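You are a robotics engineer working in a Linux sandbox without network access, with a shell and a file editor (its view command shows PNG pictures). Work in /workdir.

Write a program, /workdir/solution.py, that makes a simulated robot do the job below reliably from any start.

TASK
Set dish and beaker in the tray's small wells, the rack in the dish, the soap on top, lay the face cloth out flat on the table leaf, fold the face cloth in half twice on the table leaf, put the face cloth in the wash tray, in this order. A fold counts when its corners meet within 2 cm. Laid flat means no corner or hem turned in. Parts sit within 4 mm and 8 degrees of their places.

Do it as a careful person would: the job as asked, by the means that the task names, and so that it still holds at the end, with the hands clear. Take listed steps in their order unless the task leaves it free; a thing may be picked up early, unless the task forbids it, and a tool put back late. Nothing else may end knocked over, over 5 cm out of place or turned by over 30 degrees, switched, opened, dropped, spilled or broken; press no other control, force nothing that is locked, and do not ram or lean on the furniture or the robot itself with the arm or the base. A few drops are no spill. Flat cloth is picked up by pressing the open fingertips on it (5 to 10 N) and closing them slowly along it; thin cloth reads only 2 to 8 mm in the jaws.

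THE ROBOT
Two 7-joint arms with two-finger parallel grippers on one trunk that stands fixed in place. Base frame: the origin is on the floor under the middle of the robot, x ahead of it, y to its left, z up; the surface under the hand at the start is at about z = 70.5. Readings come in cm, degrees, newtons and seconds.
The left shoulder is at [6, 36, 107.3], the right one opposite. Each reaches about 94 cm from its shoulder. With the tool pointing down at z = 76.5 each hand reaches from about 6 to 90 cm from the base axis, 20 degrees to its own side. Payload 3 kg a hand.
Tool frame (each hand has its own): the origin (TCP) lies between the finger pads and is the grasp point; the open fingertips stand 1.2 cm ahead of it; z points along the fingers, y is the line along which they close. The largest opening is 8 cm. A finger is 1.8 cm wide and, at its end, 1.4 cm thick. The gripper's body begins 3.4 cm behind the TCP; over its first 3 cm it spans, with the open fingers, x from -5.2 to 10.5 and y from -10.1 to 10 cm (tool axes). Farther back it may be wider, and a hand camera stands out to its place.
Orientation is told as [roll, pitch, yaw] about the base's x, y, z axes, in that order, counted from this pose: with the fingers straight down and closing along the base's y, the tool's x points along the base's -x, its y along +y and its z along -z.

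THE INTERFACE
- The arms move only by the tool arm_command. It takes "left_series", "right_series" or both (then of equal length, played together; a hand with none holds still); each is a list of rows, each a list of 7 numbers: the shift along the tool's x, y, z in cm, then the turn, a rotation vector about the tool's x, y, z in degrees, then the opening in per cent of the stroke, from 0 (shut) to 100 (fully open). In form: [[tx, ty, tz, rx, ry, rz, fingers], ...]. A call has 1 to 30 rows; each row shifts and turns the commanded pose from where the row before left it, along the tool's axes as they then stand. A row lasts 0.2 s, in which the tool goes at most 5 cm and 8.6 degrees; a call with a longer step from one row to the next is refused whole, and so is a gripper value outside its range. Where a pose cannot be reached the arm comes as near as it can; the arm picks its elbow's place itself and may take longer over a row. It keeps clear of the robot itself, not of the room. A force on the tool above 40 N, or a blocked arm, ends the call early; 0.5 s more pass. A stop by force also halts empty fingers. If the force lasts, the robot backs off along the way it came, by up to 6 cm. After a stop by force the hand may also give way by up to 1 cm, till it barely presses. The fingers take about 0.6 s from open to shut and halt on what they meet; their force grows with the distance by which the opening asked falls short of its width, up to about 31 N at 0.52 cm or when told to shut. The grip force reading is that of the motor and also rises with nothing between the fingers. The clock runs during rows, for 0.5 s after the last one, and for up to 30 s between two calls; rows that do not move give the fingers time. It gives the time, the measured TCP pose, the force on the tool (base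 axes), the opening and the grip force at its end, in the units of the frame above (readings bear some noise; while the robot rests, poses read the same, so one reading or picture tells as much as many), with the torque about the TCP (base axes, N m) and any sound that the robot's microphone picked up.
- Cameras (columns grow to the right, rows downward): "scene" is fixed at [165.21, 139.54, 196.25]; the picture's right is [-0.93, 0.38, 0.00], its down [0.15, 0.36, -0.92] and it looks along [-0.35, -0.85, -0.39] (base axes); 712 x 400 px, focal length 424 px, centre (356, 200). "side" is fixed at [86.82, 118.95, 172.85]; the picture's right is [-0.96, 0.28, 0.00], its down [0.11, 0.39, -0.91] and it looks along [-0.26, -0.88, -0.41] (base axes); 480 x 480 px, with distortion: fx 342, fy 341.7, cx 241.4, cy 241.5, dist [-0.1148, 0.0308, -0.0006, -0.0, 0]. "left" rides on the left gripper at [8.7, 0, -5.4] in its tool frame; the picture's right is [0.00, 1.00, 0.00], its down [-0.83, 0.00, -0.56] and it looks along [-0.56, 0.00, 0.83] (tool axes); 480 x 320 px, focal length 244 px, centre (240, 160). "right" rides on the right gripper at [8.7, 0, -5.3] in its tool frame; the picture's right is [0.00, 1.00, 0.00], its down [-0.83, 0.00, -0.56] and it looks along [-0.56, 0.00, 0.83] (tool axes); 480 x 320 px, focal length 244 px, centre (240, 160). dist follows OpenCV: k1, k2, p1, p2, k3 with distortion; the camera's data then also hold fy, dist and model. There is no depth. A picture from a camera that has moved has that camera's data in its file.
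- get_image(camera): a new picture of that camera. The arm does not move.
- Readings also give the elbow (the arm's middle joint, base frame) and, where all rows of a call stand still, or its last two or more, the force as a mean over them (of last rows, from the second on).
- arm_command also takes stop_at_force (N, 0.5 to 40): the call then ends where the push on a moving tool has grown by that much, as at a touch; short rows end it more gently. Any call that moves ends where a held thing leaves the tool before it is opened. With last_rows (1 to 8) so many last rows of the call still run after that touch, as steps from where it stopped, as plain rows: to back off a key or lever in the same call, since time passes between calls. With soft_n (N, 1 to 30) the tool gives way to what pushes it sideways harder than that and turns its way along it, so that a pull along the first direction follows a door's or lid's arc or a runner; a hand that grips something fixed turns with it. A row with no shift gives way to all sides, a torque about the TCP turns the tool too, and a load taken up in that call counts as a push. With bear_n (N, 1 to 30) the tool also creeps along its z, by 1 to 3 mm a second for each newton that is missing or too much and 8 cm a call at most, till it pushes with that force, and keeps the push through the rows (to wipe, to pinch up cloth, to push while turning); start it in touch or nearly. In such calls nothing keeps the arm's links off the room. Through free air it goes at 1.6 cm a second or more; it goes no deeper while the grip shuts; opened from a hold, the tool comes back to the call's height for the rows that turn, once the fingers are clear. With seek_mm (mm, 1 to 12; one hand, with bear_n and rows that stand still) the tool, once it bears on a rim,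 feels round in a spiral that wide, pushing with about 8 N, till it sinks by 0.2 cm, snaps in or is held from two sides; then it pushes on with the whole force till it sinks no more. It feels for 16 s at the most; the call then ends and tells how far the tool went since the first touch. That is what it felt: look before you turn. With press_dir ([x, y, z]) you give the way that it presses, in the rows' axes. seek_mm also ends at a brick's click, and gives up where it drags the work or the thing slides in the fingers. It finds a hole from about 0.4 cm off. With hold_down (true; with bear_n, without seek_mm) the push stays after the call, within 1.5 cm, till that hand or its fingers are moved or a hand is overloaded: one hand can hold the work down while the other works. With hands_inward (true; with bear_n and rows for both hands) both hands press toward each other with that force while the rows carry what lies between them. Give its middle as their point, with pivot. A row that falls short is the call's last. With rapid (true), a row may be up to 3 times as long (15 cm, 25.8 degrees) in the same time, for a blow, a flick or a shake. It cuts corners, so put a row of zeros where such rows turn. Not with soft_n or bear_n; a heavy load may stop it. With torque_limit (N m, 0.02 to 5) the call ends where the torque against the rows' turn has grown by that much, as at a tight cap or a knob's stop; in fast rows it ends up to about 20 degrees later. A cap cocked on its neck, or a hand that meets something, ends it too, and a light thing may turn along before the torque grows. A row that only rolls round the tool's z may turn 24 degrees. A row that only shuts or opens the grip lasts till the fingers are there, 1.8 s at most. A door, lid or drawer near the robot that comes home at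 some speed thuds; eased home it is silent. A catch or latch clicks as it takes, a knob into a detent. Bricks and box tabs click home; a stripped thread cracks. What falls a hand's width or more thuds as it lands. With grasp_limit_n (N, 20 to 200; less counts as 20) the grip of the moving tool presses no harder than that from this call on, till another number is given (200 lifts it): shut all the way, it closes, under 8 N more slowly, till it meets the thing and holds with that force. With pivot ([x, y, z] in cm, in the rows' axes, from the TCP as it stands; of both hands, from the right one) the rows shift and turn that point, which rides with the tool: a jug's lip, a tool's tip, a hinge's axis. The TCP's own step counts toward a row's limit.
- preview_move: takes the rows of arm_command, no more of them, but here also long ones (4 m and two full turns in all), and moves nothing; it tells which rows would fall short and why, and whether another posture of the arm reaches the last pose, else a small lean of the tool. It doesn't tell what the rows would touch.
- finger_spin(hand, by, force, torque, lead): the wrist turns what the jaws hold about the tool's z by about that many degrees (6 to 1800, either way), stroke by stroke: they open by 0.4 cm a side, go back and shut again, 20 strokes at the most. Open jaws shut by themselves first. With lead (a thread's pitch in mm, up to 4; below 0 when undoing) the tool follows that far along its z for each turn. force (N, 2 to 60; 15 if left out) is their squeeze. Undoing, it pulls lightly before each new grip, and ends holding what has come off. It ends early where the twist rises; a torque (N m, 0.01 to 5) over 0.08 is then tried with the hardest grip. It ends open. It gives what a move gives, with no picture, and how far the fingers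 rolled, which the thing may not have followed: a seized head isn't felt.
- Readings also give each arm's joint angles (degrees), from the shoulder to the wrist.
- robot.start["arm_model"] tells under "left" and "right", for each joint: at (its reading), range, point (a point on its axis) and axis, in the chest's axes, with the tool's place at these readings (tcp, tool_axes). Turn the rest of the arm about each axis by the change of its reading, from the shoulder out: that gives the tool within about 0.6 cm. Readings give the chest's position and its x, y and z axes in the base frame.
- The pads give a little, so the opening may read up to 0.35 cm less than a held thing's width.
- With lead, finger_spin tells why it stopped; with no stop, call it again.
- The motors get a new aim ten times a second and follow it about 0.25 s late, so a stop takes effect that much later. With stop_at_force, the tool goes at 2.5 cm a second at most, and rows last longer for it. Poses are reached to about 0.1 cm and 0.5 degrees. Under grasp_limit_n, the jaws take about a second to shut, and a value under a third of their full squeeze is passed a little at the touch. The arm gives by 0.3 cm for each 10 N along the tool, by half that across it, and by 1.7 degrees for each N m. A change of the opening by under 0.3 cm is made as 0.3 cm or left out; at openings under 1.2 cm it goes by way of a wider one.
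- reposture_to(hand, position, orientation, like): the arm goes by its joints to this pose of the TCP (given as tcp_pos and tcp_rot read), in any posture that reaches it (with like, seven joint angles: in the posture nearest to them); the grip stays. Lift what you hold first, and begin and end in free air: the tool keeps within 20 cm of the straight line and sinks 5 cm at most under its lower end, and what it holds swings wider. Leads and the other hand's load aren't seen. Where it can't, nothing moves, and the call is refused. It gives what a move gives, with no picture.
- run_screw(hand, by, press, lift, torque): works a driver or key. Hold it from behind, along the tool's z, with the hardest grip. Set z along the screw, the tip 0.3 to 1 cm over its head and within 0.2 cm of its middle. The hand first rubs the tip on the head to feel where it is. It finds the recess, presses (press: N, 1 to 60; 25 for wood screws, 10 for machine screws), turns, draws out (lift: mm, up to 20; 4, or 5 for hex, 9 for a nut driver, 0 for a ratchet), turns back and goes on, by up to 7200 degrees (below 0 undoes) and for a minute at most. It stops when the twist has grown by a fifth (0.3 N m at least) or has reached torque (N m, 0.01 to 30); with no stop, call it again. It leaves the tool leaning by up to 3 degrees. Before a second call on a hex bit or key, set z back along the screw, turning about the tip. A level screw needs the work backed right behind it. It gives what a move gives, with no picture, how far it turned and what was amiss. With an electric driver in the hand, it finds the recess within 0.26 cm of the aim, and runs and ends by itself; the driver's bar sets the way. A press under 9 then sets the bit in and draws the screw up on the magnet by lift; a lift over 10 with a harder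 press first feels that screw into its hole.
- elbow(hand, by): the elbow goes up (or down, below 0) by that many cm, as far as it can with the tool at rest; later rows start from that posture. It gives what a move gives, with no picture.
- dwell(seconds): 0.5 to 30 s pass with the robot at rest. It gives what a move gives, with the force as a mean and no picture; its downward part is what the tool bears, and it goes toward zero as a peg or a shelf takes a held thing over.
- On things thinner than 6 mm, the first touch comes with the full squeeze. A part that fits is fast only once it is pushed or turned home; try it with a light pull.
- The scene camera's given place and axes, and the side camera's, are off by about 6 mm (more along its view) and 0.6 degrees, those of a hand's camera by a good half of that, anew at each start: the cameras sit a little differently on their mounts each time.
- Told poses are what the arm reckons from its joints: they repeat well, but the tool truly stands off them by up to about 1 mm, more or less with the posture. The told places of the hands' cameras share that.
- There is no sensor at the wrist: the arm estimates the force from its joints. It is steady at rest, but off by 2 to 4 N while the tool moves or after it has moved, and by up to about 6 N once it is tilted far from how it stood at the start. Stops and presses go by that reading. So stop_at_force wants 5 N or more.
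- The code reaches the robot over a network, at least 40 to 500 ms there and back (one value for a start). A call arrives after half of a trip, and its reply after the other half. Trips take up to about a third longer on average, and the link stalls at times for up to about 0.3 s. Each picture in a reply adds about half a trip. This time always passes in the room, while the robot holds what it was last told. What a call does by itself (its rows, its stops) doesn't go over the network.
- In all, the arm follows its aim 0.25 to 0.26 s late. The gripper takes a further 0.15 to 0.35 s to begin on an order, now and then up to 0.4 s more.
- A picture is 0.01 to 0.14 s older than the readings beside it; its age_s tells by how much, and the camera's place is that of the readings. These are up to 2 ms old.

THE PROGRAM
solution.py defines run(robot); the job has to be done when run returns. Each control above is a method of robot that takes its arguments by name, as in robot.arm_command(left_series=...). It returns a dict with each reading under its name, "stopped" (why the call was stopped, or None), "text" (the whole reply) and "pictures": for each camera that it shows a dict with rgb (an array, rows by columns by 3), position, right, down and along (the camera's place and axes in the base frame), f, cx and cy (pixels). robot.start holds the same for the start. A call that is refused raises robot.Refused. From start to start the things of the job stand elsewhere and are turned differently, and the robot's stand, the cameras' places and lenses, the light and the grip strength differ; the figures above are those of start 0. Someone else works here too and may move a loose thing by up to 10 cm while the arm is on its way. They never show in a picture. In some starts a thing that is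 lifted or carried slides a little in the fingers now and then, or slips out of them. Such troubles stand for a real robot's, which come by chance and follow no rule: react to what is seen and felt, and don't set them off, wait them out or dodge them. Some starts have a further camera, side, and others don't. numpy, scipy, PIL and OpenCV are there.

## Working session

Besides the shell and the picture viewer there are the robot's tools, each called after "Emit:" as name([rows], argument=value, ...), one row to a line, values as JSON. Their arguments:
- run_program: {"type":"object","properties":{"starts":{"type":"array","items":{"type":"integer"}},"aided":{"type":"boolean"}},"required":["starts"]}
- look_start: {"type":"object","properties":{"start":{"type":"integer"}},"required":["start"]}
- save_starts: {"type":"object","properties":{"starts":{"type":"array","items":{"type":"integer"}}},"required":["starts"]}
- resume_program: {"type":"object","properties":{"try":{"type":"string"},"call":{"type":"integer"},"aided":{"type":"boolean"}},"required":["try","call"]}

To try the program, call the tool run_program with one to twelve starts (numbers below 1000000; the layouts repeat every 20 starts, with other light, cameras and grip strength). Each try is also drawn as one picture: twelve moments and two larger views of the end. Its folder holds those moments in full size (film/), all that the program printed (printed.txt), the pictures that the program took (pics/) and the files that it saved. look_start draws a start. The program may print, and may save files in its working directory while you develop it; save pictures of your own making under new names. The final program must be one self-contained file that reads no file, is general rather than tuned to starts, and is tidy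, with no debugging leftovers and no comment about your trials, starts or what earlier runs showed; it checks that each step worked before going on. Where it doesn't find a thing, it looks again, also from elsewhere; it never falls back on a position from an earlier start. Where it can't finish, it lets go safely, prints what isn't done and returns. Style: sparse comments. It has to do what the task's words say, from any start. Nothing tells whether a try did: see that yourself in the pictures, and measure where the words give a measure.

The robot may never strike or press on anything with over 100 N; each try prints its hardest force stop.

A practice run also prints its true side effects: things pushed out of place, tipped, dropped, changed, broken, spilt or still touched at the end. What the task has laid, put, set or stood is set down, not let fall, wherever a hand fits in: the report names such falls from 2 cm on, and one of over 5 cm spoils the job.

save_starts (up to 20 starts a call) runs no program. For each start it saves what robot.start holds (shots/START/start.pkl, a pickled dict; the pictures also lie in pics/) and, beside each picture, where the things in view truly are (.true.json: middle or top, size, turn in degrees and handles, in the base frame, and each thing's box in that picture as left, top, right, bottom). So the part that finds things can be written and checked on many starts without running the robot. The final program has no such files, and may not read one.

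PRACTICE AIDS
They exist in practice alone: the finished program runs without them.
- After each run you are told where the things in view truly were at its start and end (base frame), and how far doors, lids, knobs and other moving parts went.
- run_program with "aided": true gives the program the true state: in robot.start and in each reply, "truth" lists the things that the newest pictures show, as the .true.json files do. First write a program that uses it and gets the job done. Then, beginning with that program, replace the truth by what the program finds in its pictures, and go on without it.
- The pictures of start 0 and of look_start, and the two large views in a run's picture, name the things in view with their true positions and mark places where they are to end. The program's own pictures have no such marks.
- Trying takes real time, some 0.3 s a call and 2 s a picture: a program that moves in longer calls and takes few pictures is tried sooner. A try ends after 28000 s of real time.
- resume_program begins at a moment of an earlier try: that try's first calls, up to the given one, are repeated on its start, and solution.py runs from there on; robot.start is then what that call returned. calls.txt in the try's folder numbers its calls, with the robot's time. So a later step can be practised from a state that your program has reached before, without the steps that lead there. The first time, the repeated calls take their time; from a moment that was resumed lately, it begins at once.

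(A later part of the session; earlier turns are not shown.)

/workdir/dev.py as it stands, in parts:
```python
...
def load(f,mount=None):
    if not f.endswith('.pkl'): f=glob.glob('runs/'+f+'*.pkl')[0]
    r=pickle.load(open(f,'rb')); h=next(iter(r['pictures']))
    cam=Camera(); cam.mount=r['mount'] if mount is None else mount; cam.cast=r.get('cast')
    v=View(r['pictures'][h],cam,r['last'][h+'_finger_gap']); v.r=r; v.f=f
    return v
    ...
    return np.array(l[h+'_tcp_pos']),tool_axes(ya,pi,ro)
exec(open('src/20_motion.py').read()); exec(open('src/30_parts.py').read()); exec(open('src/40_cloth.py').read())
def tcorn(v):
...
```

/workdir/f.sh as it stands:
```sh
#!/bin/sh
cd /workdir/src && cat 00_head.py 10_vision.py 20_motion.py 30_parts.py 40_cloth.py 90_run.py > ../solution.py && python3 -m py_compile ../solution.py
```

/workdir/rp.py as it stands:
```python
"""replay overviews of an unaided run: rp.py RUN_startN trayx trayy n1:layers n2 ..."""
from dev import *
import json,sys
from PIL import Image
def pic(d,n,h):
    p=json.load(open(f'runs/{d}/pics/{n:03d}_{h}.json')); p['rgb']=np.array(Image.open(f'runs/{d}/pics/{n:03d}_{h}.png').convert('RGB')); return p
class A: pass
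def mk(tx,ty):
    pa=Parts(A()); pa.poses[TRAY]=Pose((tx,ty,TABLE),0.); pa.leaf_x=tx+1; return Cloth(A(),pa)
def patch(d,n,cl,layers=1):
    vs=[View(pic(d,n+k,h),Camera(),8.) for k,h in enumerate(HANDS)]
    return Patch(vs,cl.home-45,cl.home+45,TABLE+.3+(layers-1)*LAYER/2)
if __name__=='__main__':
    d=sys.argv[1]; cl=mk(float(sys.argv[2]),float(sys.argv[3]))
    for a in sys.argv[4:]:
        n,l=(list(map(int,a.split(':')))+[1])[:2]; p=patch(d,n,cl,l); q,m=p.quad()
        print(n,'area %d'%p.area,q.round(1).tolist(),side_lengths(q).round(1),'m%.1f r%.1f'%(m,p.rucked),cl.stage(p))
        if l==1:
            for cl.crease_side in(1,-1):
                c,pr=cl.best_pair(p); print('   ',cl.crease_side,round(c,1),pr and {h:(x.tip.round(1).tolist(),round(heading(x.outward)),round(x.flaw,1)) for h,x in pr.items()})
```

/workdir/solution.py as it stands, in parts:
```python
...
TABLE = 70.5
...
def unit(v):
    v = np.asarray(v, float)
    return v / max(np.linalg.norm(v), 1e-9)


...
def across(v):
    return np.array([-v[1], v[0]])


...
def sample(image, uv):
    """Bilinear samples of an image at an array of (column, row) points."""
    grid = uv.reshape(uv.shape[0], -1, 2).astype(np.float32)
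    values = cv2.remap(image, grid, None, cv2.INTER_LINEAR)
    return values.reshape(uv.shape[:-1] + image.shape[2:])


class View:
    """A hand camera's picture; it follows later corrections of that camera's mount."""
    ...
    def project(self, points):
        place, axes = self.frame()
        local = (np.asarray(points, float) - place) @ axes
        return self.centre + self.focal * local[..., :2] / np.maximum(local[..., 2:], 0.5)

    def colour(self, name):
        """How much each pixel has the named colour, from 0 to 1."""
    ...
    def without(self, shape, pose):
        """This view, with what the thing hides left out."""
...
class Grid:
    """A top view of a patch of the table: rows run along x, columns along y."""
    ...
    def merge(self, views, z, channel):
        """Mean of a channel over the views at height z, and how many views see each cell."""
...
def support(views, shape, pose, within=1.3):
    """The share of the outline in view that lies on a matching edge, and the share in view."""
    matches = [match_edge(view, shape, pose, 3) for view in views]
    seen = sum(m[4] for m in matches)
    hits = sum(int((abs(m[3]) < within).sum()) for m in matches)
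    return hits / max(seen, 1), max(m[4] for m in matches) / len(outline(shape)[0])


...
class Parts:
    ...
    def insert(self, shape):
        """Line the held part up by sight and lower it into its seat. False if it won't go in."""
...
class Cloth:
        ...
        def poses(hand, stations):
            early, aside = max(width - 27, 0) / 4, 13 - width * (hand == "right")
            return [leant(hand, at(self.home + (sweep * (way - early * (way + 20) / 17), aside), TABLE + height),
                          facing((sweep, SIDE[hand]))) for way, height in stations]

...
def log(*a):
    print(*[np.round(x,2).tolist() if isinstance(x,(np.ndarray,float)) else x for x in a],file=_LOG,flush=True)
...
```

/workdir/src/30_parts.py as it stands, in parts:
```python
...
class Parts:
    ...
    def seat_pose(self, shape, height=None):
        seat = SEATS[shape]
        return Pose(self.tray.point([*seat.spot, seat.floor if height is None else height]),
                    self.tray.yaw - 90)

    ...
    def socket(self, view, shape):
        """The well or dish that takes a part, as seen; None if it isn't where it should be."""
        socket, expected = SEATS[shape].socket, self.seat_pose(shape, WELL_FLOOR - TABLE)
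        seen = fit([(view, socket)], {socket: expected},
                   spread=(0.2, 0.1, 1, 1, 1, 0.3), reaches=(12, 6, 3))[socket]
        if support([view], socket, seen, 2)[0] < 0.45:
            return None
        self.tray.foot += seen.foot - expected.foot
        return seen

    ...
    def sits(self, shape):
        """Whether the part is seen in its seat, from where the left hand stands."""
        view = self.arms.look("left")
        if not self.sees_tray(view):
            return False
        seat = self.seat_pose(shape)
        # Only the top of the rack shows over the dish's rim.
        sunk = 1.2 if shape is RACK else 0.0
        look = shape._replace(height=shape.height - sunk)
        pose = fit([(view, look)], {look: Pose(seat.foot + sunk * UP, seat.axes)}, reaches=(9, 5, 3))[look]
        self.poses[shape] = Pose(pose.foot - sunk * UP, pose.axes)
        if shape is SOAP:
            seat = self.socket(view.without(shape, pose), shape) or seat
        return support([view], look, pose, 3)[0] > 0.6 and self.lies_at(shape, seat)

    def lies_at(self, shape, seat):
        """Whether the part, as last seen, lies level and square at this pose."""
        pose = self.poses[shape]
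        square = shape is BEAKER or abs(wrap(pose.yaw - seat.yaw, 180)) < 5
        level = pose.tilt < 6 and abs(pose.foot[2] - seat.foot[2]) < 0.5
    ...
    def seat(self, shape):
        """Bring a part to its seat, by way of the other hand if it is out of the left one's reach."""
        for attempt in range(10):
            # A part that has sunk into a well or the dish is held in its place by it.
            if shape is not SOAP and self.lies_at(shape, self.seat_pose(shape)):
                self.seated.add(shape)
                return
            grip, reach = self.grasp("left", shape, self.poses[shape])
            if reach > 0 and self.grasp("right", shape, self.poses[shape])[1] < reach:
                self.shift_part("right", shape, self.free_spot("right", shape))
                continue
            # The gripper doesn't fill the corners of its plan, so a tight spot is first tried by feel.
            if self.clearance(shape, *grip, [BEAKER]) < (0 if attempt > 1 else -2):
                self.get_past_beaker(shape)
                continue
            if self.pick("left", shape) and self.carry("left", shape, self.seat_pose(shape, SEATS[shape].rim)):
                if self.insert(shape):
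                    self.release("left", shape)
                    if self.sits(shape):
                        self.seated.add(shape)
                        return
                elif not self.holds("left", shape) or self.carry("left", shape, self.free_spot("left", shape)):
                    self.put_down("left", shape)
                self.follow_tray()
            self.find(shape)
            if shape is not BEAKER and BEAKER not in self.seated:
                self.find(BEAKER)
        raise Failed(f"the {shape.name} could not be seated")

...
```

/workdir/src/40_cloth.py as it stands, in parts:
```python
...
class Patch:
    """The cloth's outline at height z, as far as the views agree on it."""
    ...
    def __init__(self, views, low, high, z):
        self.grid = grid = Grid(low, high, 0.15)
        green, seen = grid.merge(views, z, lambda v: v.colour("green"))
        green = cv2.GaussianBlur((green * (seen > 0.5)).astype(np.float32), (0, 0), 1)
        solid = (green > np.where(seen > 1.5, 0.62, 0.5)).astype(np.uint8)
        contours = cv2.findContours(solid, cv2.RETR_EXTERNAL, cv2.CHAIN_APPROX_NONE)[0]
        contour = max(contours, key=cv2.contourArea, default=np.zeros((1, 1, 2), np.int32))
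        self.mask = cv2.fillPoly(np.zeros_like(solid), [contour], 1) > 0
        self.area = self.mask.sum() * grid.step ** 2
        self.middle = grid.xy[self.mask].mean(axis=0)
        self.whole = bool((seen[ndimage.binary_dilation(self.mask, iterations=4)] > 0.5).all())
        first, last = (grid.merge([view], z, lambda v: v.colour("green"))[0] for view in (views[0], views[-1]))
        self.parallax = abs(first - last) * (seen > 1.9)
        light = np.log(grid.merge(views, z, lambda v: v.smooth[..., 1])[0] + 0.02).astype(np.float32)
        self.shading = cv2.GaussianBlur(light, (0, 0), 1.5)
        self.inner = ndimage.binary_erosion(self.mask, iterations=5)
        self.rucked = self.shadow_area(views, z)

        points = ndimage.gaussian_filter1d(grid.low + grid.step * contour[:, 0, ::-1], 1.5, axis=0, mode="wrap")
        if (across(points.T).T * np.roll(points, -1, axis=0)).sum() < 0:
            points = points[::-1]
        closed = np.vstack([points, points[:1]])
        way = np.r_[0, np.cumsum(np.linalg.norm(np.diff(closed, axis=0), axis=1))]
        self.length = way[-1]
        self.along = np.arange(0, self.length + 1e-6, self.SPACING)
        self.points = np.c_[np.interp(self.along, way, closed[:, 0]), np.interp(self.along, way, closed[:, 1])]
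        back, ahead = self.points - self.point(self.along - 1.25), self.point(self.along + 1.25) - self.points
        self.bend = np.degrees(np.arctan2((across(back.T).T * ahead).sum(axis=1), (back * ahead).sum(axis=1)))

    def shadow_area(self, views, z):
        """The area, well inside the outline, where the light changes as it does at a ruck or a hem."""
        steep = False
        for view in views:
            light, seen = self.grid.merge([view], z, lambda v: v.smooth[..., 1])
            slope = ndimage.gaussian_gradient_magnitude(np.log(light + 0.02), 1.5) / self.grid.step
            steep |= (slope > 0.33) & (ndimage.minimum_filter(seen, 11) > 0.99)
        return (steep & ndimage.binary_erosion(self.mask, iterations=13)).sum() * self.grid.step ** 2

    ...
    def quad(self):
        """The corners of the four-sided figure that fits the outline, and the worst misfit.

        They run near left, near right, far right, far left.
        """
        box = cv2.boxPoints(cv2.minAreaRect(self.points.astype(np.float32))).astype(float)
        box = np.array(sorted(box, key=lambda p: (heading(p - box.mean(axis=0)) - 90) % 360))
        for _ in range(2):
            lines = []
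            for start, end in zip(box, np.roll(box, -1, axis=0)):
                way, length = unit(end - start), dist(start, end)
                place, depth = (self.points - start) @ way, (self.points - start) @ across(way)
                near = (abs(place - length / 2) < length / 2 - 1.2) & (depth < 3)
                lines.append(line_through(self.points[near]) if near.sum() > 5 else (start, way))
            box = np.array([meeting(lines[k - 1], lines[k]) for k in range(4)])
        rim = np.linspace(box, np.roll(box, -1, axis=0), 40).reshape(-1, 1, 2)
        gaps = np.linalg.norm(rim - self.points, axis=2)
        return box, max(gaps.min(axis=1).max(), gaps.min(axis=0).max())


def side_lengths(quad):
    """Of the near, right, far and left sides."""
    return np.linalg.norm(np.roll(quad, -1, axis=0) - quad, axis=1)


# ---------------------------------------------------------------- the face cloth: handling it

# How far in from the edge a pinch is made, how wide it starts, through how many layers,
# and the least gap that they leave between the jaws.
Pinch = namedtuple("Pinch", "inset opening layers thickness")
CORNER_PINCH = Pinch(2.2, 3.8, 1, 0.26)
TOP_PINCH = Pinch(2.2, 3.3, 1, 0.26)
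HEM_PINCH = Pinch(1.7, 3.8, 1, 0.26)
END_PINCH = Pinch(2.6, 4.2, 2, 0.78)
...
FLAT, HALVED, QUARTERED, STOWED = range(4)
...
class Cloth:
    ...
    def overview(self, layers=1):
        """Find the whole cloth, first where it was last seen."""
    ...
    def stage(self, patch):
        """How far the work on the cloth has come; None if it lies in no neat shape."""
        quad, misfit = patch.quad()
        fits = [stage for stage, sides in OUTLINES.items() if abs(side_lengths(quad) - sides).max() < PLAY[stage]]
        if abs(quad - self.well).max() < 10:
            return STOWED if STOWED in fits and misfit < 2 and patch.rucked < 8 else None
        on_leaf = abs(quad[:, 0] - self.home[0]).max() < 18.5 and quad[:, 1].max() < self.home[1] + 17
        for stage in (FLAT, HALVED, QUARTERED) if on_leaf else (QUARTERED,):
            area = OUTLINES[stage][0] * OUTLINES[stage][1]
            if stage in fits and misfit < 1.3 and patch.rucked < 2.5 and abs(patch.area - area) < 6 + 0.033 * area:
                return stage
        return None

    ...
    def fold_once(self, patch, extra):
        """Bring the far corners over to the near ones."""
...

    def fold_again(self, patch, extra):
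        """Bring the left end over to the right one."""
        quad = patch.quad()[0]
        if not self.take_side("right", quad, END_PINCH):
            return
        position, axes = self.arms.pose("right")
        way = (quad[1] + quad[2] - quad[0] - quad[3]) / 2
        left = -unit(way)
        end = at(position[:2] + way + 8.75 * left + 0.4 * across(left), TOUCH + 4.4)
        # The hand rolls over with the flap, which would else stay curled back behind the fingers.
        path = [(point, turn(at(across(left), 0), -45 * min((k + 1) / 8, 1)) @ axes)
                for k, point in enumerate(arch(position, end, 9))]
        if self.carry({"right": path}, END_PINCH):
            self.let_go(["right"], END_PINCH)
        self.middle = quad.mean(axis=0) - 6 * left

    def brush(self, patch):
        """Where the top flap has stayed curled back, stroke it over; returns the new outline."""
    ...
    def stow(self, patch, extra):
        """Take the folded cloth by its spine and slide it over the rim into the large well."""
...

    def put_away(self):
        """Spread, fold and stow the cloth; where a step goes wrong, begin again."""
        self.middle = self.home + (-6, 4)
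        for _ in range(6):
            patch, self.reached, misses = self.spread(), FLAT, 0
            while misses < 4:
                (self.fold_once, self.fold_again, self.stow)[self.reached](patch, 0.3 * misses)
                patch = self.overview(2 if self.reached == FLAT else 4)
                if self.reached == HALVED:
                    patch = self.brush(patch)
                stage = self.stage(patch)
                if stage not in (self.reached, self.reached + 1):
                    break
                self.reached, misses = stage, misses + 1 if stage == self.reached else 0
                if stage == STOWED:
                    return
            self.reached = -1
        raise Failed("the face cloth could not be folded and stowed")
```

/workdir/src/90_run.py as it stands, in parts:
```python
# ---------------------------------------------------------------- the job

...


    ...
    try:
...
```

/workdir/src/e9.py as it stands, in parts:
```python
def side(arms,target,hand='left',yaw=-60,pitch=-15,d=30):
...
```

```bash
cd /workdir; python3 - <<'E'
p='src/40_cloth.py'; s=open(p).read()
def rep(a,b):
    global s
    assert s.count(a)==1,a
    s=s.replace(a,b)
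rep('''        self.grid = grid = Grid(low, high, 0.15)
''','''        self.views, self.z = views, z
        self.grid = grid = Grid(low, high, 0.15)
''')
rep("self.rucked = self.shadow_area(views, z)","self.rucked = self.shadow_area()")
rep("def shadow_area(self, views, z):","def shadow_area(self):")
rep('''        for view in views:
            light, seen = self.grid.merge([view], z,''','''        for view in self.views:
            light, seen = self.grid.merge([view], self.z,''')
rep('''        return box, max(gaps.min(axis=1).max(), gaps.min(axis=0).max())
''','''        return box, max(gaps.min(axis=1).max(), gaps.min(axis=0).max())

    def corner_spread(self):
        """How far apart the four corners of the twice folded cloth lie, at its near right.

        Seen from the right, lower layers show shaded beyond the top one; askew, they lengthen that side.
        """
        view, quad = self.views[-1], self.quad()[0]
        way, sides = unit(quad[2] - quad[1]), side_lengths(quad)
        band = quad[1] + np.linspace(1.2, 4.2, 16)[:, None, None] * way - np.outer(np.arange(-4, 2, 0.1), across(way))
        uv = view.project(np.dstack([band, np.full(band.shape[:2], self.z)]))
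        light = np.log(sample(view.smooth[..., 1], uv)).mean(axis=0)
        beyond_top = np.logical_or.accumulate(light < np.median(light[:12]) - 0.13)
        step = 0.1 * (beyond_top & (sample(view.colour("green"), uv).mean(axis=0) > 0.5)).sum()
        return np.hypot(0.8 * step - 0.05, 0.55 + max(sides[1] - sides[3] + 0.3, 0))
''')
rep('''abs(patch.area - area) < 6 + 0.033 * area:
                return stage
''','''abs(patch.area - area) < 6 + 0.033 * area:
                return stage if stage != QUARTERED or patch.corner_spread() < 2 else None
''')
rep("def fold_again(self, patch, extra):","def fold_again(self, patch):")
rep('''    def put_away(self):
''','''    def advance(self, patch, misses):
        """Try the next step, and return the outline that it leaves."""
        if self.reached == FLAT:
            self.fold_once(patch, 0.3 * misses)
            return self.overview(2)
        if self.reached == HALVED:
            self.fold_again(patch)
            return self.brush(self.overview(4))
        self.stow(patch, 0.3 * misses)
        return self.overview(4)

    def put_away(self):
''')
rep('''                (self.fold_once, self.fold_again, self.stow)[self.reached](patch, 0.3 * misses)
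                patch = self.overview(2 if self.reached == FLAT else 4)
                if self.reached == HALVED:
                    patch = self.brush(patch)
''','''                patch = self.advance(patch, misses)
''')
open(p,'w').write(s)
E
./f.sh; awk 'length>120' solution.py; python3 -m pyflakes solution.py 2>&1 | head; cat mock.py | head -60; cat > /tmp/e.py <<'E'
import sys; sys.path.insert(0,'/workdir')
from rp import *
def mkv(dd):
    v=View.__new__(View); v.__dict__.update(dd); return v
r=[]
for d,vs,q,c,D in pickle.load(open('/tmp/q3.pkl','rb')):
    p=Patch([mkv(x) for x in vs],q.mean(0)-14,q.mean(0)+14,TABLE+.9); r.append((round(p.corner_spread(),2),d,round(D,1)))
print(sorted(r)[-9:])
E
python3 /tmp/e.py
```

```text
python3.13: No module named pyflakes
"""offline smoke test of the cloth code: kinematic robot, flat green polygon"""
from dev import *
import sys
class Fake:
    class Refused(Exception): pass
    def __init__(s,poly,rng,flaky=0):
        s.poly=np.array(poly,float); s.rng=rng; s.flaky=flaky; s.layers=1; s.worst=[99,0]; s.t=0
        s.p={h:parked(h)[0].copy() for h in HANDS}; s.a={h:tool_axes() for h in HANDS}; s.g={h:8. for h in HANDS}; s.start=s.state()
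    def state(s,stopped=None):
        d={'stopped':stopped,'text':'','clock':s.t}; sep=dist(s.p['left'],s.p['right'])
        for h in HANDS:
            d[h+'_tcp_pos']=s.p[h].tolist(); d[h+'_tcp_rot']=Rotation.from_matrix(s.a[h]@np.diag([-1.,1,-1])).as_euler('xyz',degrees=True).tolist()
            d[h+'_force']=[0,-SIDE[h]*3*max(sep-25,0)*(s.g[h]<1),0]; d[h+'_finger_gap']=s.g[h]; d[h+'_joint angles']=[0]*7
        return d
    def arm_command(s,left_series=None,right_series=None,**o):
        for h,rows in(('left',left_series),('right',right_series)):
            assert rows is None or 1<=len(rows)<=30
            for r in rows or []:
                assert np.linalg.norm(r[:3])<=5 and np.linalg.norm(r[3:6])<=8.6 and 0<=r[6]<=100,r
                s.p[h]=s.p[h]+s.a[h]@r[:3]; s.a[h]=s.a[h]@Rotation.from_rotvec(r[3:6],degrees=True).as_matrix()
                s.g[h]=max(r[6]*.08,.45*s.layers); st=stretch(h,s.p[h],s.a[h]); s.worst=[min(s.worst[0],st),max(s.worst[1],st)]
                if st>70.5 or st<21.5: s.bad=getattr(s,'bad',set())|{(sys._getframe(3).f_code.co_name,sys._getframe(4).f_code.co_name,h,int(st))}
        s.t+=.2*len(left_series or right_series)+.7
        return s.state('stop' if s.rng.random()<s.flaky else None)
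    def reposture_to(s,hand,position,orientation,like=None):
        s.p[hand]=np.array(position); s.a[hand]=tool_axes(*orientation[::-1]); return s.state()
    def get_image(s,camera):
        a=s.a[camera]; pos=s.p[camera]+a@CAMERA_AT; R,D,A=a@[0,1,0],a@CAMERA_DOWN,a@CAMERA_ALONG
        v,u=np.indices((320,480)); ray=((u-239.5)/244)[...,None]*R+((v-159.5)/244)[...,None]*D+A
        t=(TABLE+.3+(s.layers-1)*.2-pos[2])/np.minimum(ray[...,2],-1e-3); xy=pos[:2]+t[...,None]*ray[...,:2]
        m=cv2.fillPoly(np.zeros((1400,2000),np.uint8),[np.round((s.poly[:,::-1]+(100,0))*10).astype(np.int32)],1)
        g=cv2.remap(m,((xy[...,1]+100)*10).astype(np.float32),(xy[...,0]*10).astype(np.float32),cv2.INTER_NEAREST)>0
        rgb=np.where(g[...,None],[55,105,70],[120,120,120])+s.rng.normal(0,2,(320,480,3))
        return {'pictures':{camera:dict(rgb=rgb.astype(np.uint8),position=pos,right=R,down=D,along=A,f=244,cx=240,cy=160)}}
def rect(c,w,l): return [np.array(c)+d for d in((-w/2,l/2),(-w/2,-l/2),(w/2,-l/2),(w/2,l/2))]
def trial(X,Y,flaky=0,seed=0,folded=None):
    m=np.array([X-10,Y-27]); blob=m+np.array([(-4,11),(-8,8),(-7,0),(-6,-6),(3,-14),(9,-5),(8,4),(3,9)])
    rb=Fake(blob,np.random.default_rng(seed),flaky); ar=Arms(rb); pa=Parts(ar); pa.poses[TRAY]=Pose((X-1,Y,TABLE),0.); pa.leaf_x=X; pa.find_tray=lambda:None; pa.follow_tray=lambda:None; cl=Cloth(ar,pa); acts=[]
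    if folded is not None: rb.poly=np.array(rect(cl.home+folded,15,15))
    def hook(name,after):
        f=getattr(cl,name)
        def g(*a,**k):
            r=f(*a,**k); acts.append(name)
            if r is not False: rb.poly,rb.layers=after(); rb.poly=np.array(rb.poly)
            return r
        setattr(cl,name,g)
    hook('shake_out',lambda:(cl.home+blob-m-(2,6),1)); hook('pull',lambda:(rb.poly+(1,0),1)); hook('lay',lambda:(rect(cl.home,29.2,29.3),1)); hook('fold_once',lambda:(rect(cl.home-(7.5,0),14.9,29.9),2))
    hook('fold_again',lambda:(rect(cl.home-(7.5,7.5),15.2,15.4),4)); hook('stow',lambda:(rect(cl.well,15.3,14.8),4))
    try: cl.put_away()
    except Failed as e: acts.append(str(e))
    try:
        rb.poly=np.array(rect(cl.home-(7.5,7.5),13,13.5)); cl.middle=cl.home; cl.brush(cl.overview(4)); pa.sits=lambda s:True; pa.confirm(BEAKER); pa.confirm(SOAP); ar.opening['left']=0; ar.withdraw()
    except Failed as e: acts.append(str(e))
    print(X,Y,' '.join(a[:6] for a in acts),np.round(rb.worst,1),int(rb.t),sorted({b[:3] for b in getattr(rb,'bad',[])}))
if __name__=='__main__':
    for X,Y in((45.5,16.5),(45.5,36.5),(60.5,36.5),(65.5,31.5),(60.5,21.5)): trial(X,Y)
    for k in range(2): trial(55.5,26.5,.05,k)
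    for X,Y in((45.5,16.5),(45.5,36.5),(65.5,31.5)):
        for f in((-7.5,-7.5),(-4,28)): trial(X,Y,folded=f)
[(np.float64(1.87), '059_start216', np.float64(2.1)), (np.float64(1.87), '059_start237', np.float64(1.7)), (np.float64(1.95), '048_start102', 0), (np.float64(2.03), '052_start117', np.float64(1.8)), (np.float64(2.05), '045_start43', np.float64(2.1)), (np.float64(2.05), '059_start230', np.float64(1.9)), (np.float64(2.14), '045_start45', np.float64(2.0)), (np.float64(2.19), '057_start229', 0), (np.float64(2.44), '045_start48', np.float64(3.2))]
```

```bash
cd /workdir; cat src/20_motion.py; cat mock2.py | head -50
```

```text
# ---------------------------------------------------------------- arms

SHORTEST, LONGEST = 23.3, 69.0


def shoulder(hand):
    return np.array([6.0, 36.0 * SIDE[hand], 107.3])


def twist(hand, position, axes):
    """The tool's yaw, unwrapped to the side on which the wrist joint can get there."""
    middle = heading(position - shoulder(hand)) - 45 * SIDE[hand]
    return middle + wrap(heading(axes[:, 1]) - 90 - middle)


def stretch(hand, position, axes):
    """The distance from the shoulder to the wrist."""
    z = axes[:, 2]
    back = shoulder(hand) - position + 20.7 * z
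    return np.linalg.norm(back - 8.8 * unit(back - (back @ z) * z))


def strain(hand, position, axes):
    """Below 0 where the arm reaches the pose with room to spare; grows with the shortfall."""
    roll = twist(hand, position, axes) - heading(position - shoulder(hand)) + 45 * SIDE[hand]
    return max(stretch(hand, position, axes) - LONGEST, (abs(roll) - 148) / 3)


def leant(hand, position, axes, hinge=None, longest=LONGEST):
    """The pose, leant as little as keeps the arm from being cramped or overstretched."""
    outward = at(across(position[:2] - shoulder(hand)[:2]), 0)
    hinge = outward if hinge is None else hinge * np.sign(hinge @ outward)
    cramped = stretch(hand, position, axes) < SHORTEST
    for lean in range(26):
        leaning = turn(hinge, lean if cramped else -lean) @ axes
        if SHORTEST <= stretch(hand, position, leaning) <= longest:
            break
    return position, leaning


def blend(hand, start, end, share):
    """A pose part of the way between two, turning the way round that the wrist allows."""
    yaws = [twist(hand, *pose) for pose in (start, end)]
    first, last = (turn(UP, -yaw) @ pose[1] for yaw, pose in zip(yaws, (start, end)))
    swing = Rotation.from_matrix(last @ first.T).as_rotvec()
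    lean = Rotation.from_rotvec(share * swing).as_matrix()
    axes = turn(UP, yaws[0] + share * (yaws[1] - yaws[0])) @ lean @ first
    return start[0] + share * (end[0] - start[0]), axes


def angle_between(first, second):
    return float(np.degrees(Rotation.from_matrix(first.T @ second).magnitude()))


def vantage(hand, target, distance, yaw, pitch, roll=0.0):
    """The tool pose that shows a point from as steeply above as the arm's reach allows."""
    poses = []
    for lean in np.arange(pitch, -30, -7):
        axes = tool_axes(yaw, lean, roll)
        camera = target - distance * (axes @ (CAMERA_ALONG - 0.12 * CAMERA_DOWN))
        poses.append((camera - axes @ CAMERA_AT, axes))
    return min(poses, key=lambda pose: max(strain(hand, *pose), 0))


def arm_spans(positions):
    """Seen from above, the steps from each point along the right arm to each along the left one."""
    left, right = (np.linspace(shoulder(hand), positions[hand], 30)[:, :2] for hand in HANDS)
    return left[:, None] - right


def parked(hand):
    return np.array([40.0, 52.0 * SIDE[hand], 100.0]), tool_axes()


class Arms:
    """Moves, grips and pictures in base coordinates."""

    def __init__(self, robot):
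        self.robot = robot
        self.state = dict(robot.start)
        self.opening = {hand: self.gap(hand) for hand in HANDS}
        self.cameras = {hand: Camera() for hand in HANDS}
        self.easy = {hand: list(self.state[hand + "_joint angles"]) for hand in HANDS}

    def pose(self, hand):
        roll, pitch, yaw = self.state[hand + "_tcp_rot"]
        return np.array(self.state[hand + "_tcp_pos"], float), tool_axes(yaw, pitch, roll)

    def gap(self, hand):
        return self.state[hand + "_finger_gap"]

    def force(self, hand):
        return np.array(self.state[hand + "_force"], float)

    def look(self, hand):
        picture = self.robot.get_image(camera=hand)["pictures"][hand]
        return View(picture, self.cameras[hand], self.gap(hand))

    def send(self, rows, **options):
        """Play rows; False if something ended them early."""
        for first in range(0, len(next(iter(rows.values()))), 30):
            series = {hand + "_series": r[first:first + 30] for hand, r in rows.items()}
            try:
                self.state.update(self.robot.arm_command(**series, **options))
            except self.robot.Refused as refusal:
                raise Failed(f"a move was refused: {refusal}")
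            if self.state["stopped"]:
                return False
        return True

    def percent(self, hand):
        return float(np.clip(100 * self.opening[hand] / STROKE, 0, 100))

    def move(self, paths, speed=4.5, ease=1.0, settle=0, **options):
        """Take hands along equally long lists of poses, at `speed` cm a row.

        Returns whether they all arrived.
        """
        paths = {hand: [self.pose(hand)] + list(path) for hand, path in paths.items()}
        for hand, path in paths.items():
            paths[hand] = path[:1] + [leant(hand, *blend(hand, a, b, share), longest=np.inf)
                                      for a, b in zip(path, path[1:]) for share in np.arange(1, 11) / 10]
        legs = 1e-4
        for hand, path in paths.items():
            legs = np.maximum(legs, [
                max(np.linalg.norm(b[0] - a[0]) / speed,
                    angle_between(a[1], blend(hand, a, b, 0.1)[1]) / 0.75)
                for a, b in zip(path, path[1:])])
        knots = np.r_[0, np.cumsum(legs)]
        count = int(np.ceil(knots[-1] + ease))
        pace = np.minimum(1, np.minimum(np.arange(1, count + 1), np.arange(count, 0, -1)) / (ease + 1))
        while knots[-1] > pace.sum():
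            pace = np.insert(pace, len(pace) // 2, min(1, pace.max() + 1 / (ease + 1)))
        places = np.interp(np.cumsum(pace) / pace.sum() * knots[-1], knots, np.arange(len(knots)))
        rows = {}
        for hand, path in paths.items():
            rows[hand], (position, axes) = [], path[0]
            for place in np.r_[places, [places[-1]] * settle]:
                leg = min(int(place), len(path) - 2)
                goal, goal_axes = blend(hand, path[leg], path[leg + 1], place - leg)
                spin = Rotation.from_matrix(axes.T @ goal_axes).as_rotvec(degrees=True)
                rows[hand].append([*map(float, (goal - position) @ axes), *map(float, spin),
                                   self.percent(hand)])
                position, axes = goal, goal_axes
        return self.send(rows, **options) and all(
            np.linalg.norm(self.pose(hand)[0] - path[-1][0]) < 1.2
            and angle_between(self.pose(hand)[1], path[-1][1]) < 4 for hand, path in paths.items())

    def grip(self, openings, rows=3, drift=None, **options):
        """Bring the fingers to these openings (cm) evenly over so many rows, while the hands drift."""
        series = {hand: [] for hand in openings}
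        for hand, opening in openings.items():
            step = (drift[hand] @ self.pose(hand)[1] / rows).tolist() if drift else [0.0] * 3
            start = self.gap(hand) if abs(self.gap(hand) - opening) > 0.25 else opening
            for self.opening[hand] in np.linspace(start, opening, rows + 1)[1:]:
                series[hand].append(step + [0.0] * 3 + [self.percent(hand)])
        return self.send(series, **options)

    def shift(self, shifts, **options):
        return self.move({hand: [(self.pose(hand)[0] + by, self.pose(hand)[1])]
                          for hand, by in shifts.items()}, **options)

    def travel(self, goals, height=TABLE + 13, **options):
        """Go to poses with empty hands, keeping above `height` on the way."""
        paths = {}
        for hand, (goal, goal_axes) in goals.items():
            position, axes = self.pose(hand)
            paths[hand] = [(at(position, max(position[2], height)), axes),
                           (at(goal, max(goal[2], height)), goal_axes), (goal, goal_axes)]
        return self.move(paths, **options)

    def draw_apart(self):
        """Arms that are too near each other can't even rise, so they first step aside."""
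        for hand in ("right", "left", "right"):
            spans = arm_spans({each: self.pose(each)[0] for each in HANDS}).reshape(-1, 2)
            nearest = spans[np.linalg.norm(spans, axis=1).argmin()]
            if np.linalg.norm(nearest) < 21:
                self.shift({hand: at(5 * SIDE[hand] * unit(nearest), 2)}, speed=2)

    def reach(self, goals):
        """Travel; where the arms get in a tangle, unwind them and try once more."""
        if self.travel(goals):
            return True
        self.draw_apart()
        for hand in sorted(HANDS, key=lambda hand: -SIDE[hand] * self.pose(hand)[0][1]):
            position, axes = self.pose(hand)
            self.move({hand: [(at((max(position[0], 42), position[1]), max(position[2], TABLE + 28)), axes)]})
            if self.pose(hand)[0][2] > TABLE + 22:
                with suppress(self.robot.Refused):
                    self.state.update(self.robot.reposture_to(
                        hand=hand, position=parked(hand)[0].tolist(), orientation=[0, 0, 0], like=self.easy[hand]))
        return self.travel(goals)

    def go(self, hand, goal):
        """Send one empty hand to a pose while the other one makes room."""
        goals = {hand: goal}
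        if dist(self.pose(OTHER[hand])[0], parked(OTHER[hand])[0]) > 2:
            goals[OTHER[hand]] = parked(OTHER[hand])
        return self.reach(goals)

    def inspect(self, hand, target, distance, yaw=0.0, pitch=NADIR_PITCH):
        self.opening[hand] = STROKE
        self.go(hand, vantage(hand, target, distance, yaw, pitch))
        return self.look(hand)

    def lower(self, hand, z, speed=0.3):
        """Go straight down to a height or to a touch; returns how far it fell short.

        The force reading is noisy, so a touch counts only if it is felt twice.
        """
        position, axes = self.pose(hand)
        short = np.inf
        for limit in (6, 7, 8, 9):
            self.move({hand: [(at(position, z), axes)]}, speed=speed, ease=0, stop_at_force=limit)
            before, short = short, self.pose(hand)[0][2] - z
            if short < 0.2 or before - short < 0.25:
                break
        return short

    def withdraw(self):
        """Set down whatever is still held, and take the hands out of the way."""
        holding = {hand: self.pose(hand) for hand in HANDS if self.opening[hand] == 0}
        if holding:
            self.move({hand: [(at(position, TABLE + TIP + 1), axes)] for hand, (position, axes) in holding.items()},
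                      speed=0.5, ease=0, stop_at_force=8)
            self.grip({hand: min(self.gap(hand) + 2, STROKE) for hand in holding})
        self.reach({hand: parked(hand) for hand in HANDS})


"""logic smoke test of the parts code with faked vision"""
from mock import *
import mock,dev,collections
exec(open('src/90_run.py').read())
G=dev.__dict__
cnt=collections.Counter()
def one(s,p):
    rng=np.random.default_rng(s); T=truth(s); T[TRAY]=Pose(T[TRAY].foot,0.)
    rb=Fake(rect((0,90),1,1),rng,p/5); rb.get_image=lambda camera:{'pictures':{camera:dict(rgb=np.full((320,480,3),100,np.uint8)[:40,:40],position=[0,0,100],right=[0,-1,0],down=[-1,0,0],along=[0,0,-1],f=244,cx=20,cy=20)}}
    ar=Arms(rb); P=Parts(ar)
    G['fit']=lambda pairs,poses,*a,**k:{sh:Pose(q.foot+rng.normal(0,.05,3)*(1,1,0)-(0,0,.6*(rng.random()<p and 2 in k.get('free',()))),q.axes) for sh,q in poses.items()}
    G['support']=lambda *a:(0.1 if rng.random()<p else .9,1)
    def det(views,sh,low,high,*a,**k):
        if sh is TRAY: return T[TRAY]
        return Pose(T[TRAY].foot+(rng.uniform(-8,14),rng.uniform(-30,5),0),float(rng.uniform(0,180))) if sh in seen else (seen.add(sh) or T[sh])
    seen=set(); G['detect']=det
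    P.holds=lambda h,sh:rng.random()>p/2
    for n in('get_past_beaker','put_down','free_spot','find'):
        def w(f,n):
            def g(*a): cnt[n]+=1; return f(*a)
            return g
        setattr(P,n,w(getattr(P,n),n))
    try: P.survey(); P.seat_all(); P.confirm(BEAKER); P.confirm(SOAP); r='ok'
    except Failed as e: r=str(e)
    print(s,p,r,int(rb.t),dict(cnt)); cnt.clear()
for s in(0,10,19): one(s,0)
for s in range(8): one(s,.15)
```

```bash
cd /workdir; (timeout 500 python3 mock.py > /tmp/m1.txt 2>&1 &  timeout 500 python3 mock2.py > /tmp/m2.txt 2>&1; wait); cat /tmp/m1.txt /tmp/m2.txt; cp solution.py src/sol_060.txt
```

```text
45.5 16.5 pull lay fold_o fold_a stow [23.3 65. ] 195 []
45.5 36.5 pull lay fold_o fold_a stow [23.4 64. ] 194 []
60.5 36.5 pull lay fold_o fold_a stow [31.7 69.7] 195 []
65.5 31.5 pull lay fold_o fold_a stow [31.7 71.1] 195 [('travel', 'reach', 'left')]
60.5 21.5 pull lay fold_o fold_a stow [31.7 70.3] 194 []
55.5 26.5 pull lay fold_o fold_a stow [30.3 69. ] 208 []
55.5 26.5 pull lay fold_o fold_a stow [30.3 69. ] 200 []
45.5 16.5 shake_ pull lay fold_o fold_a stow [23.3 68.1] 230 []
45.5 16.5 shake_ pull lay fold_o fold_a stow [23.3 68.1] 231 []
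45.5 36.5 shake_ pull lay fold_o fold_a stow [25.4 64. ] 227 []
45.5 36.5 shake_ pull lay fold_o fold_a stow [25.4 64. ] 228 []
65.5 31.5 shake_ pull lay fold_o fold_a stow [31.7 72.3] 230 [('travel', 'reach', 'left')]
65.5 31.5 shake_ pull lay fold_o fold_a stow [31.7 71.1] 225 [('travel', 'reach', 'left')]
numpy/_core/fromnumeric.py:3860: RuntimeWarning: Mean of empty slice.
  return _methods._mean(a, axis=axis, dtype=dtype,
numpy/_core/_methods.py:144: RuntimeWarning: invalid value encountered in divide
  ret = ret.dtype.type(ret / rcount)
0 0 the soap could not be seated 606 {'free_spot': 9, 'find': 6, 'get_past_beaker': 4}
10 0 the soap could not be seated 503 {'find': 8, 'get_past_beaker': 2, 'free_spot': 4}
19 0 the soap could not be seated 559 {'free_spot': 7, 'find': 7, 'get_past_beaker': 3}
0 0.15 the beaker could not be seated 1275 {'put_down': 10, 'find': 45, 'free_spot': 17, 'get_past_beaker': 8}
1 0.15 the beaker could not be seated 799 {'put_down': 8, 'find': 28, 'free_spot': 9, 'get_past_beaker': 2}
2 0.15 the beaker could not be seated 825 {'free_spot': 12, 'put_down': 7, 'find': 29, 'get_past_beaker': 5}
3 0.15 the rack could not be seated 647 {'find': 22, 'get_past_beaker': 4, 'free_spot': 7, 'put_down': 8}
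4 0.15 the beaker could not be seated 855 {'find': 29, 'free_spot': 12, 'get_past_beaker': 4, 'put_down': 11}
5 0.15 the soap could not be seated 735 {'put_down': 6, 'find': 21, 'free_spot': 8, 'get_past_beaker': 3}
6 0.15 the rack could not be seated 845 {'put_down': 12, 'find': 22, 'free_spot': 15, 'get_past_beaker': 7}
7 0.15 the soap could not be seated 884 {'free_spot': 11, 'put_down': 6, 'find': 29, 'get_past_beaker': 8}
```

```bash
cd /workdir; python3 - <<'E'
p='src/30_parts.py'; s=open(p).read()
def rep(a,b):
    global s
    assert s.count(a)==1,a
    s=s.replace(a,b)
rep('''            seat = self.socket(view.without(shape, pose), shape) or seat
        return support([view], look, pose, 3)[0] > 0.6 and self.lies_at(shape, seat)

    def lies_at(self, shape, seat):
        """Whether the part, as last seen, lies level and square at this pose."""
        pose = self.poses[shape]
''','''            self.socket(view.without(shape, pose), shape)
        return support([view], look, pose, 3)[0] > 0.6 and self.in_seat(shape)

    def in_seat(self, shape):
        """Whether the part, as last seen, lies level and square in its seat."""
        pose, seat = self.poses[shape], self.seat_pose(shape)
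''')
rep("self.lies_at(shape, self.seat_pose(shape))","self.in_seat(shape)")
rep('''        """The well or dish that takes a part, as seen; None if it isn't where it should be."""
''','''        """The well or dish that takes a part, or None if it isn't seen; the tray's pose is corrected by it."""
''')
open(p,'w').write(s)
E
./f.sh; awk 'length>120' solution.py; timeout 500 python3 mock2.py 2>&1 | tail -11; cp solution.py src/sol_060.txt
```

```text
0 0 ok 163 {'free_spot': 1}
10 0 ok 140 {}
19 0 ok 165 {'free_spot': 1}
0 0.15 the beaker could not be seated 1275 {'put_down': 10, 'find': 45, 'free_spot': 17, 'get_past_beaker': 8}
1 0.15 ok 531 {'put_down': 4, 'find': 14, 'free_spot': 5, 'get_past_beaker': 1}
2 0.15 the beaker could not be seated 825 {'free_spot': 12, 'put_down': 7, 'find': 29, 'get_past_beaker': 5}
3 0.15 the rack could not be seated 647 {'find': 22, 'get_past_beaker': 4, 'free_spot': 7, 'put_down': 8}
4 0.15 the beaker could not be seated 855 {'find': 29, 'free_spot': 12, 'get_past_beaker': 4, 'put_down': 11}
5 0.15 ok 508 {'put_down': 5, 'find': 14, 'free_spot': 4, 'get_past_beaker': 1}
6 0.15 the rack could not be seated 845 {'put_down': 12, 'find': 22, 'free_spot': 15, 'get_past_beaker': 7}
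7 0.15 ok 195 {'free_spot': 1, 'put_down': 1, 'find': 3}
```

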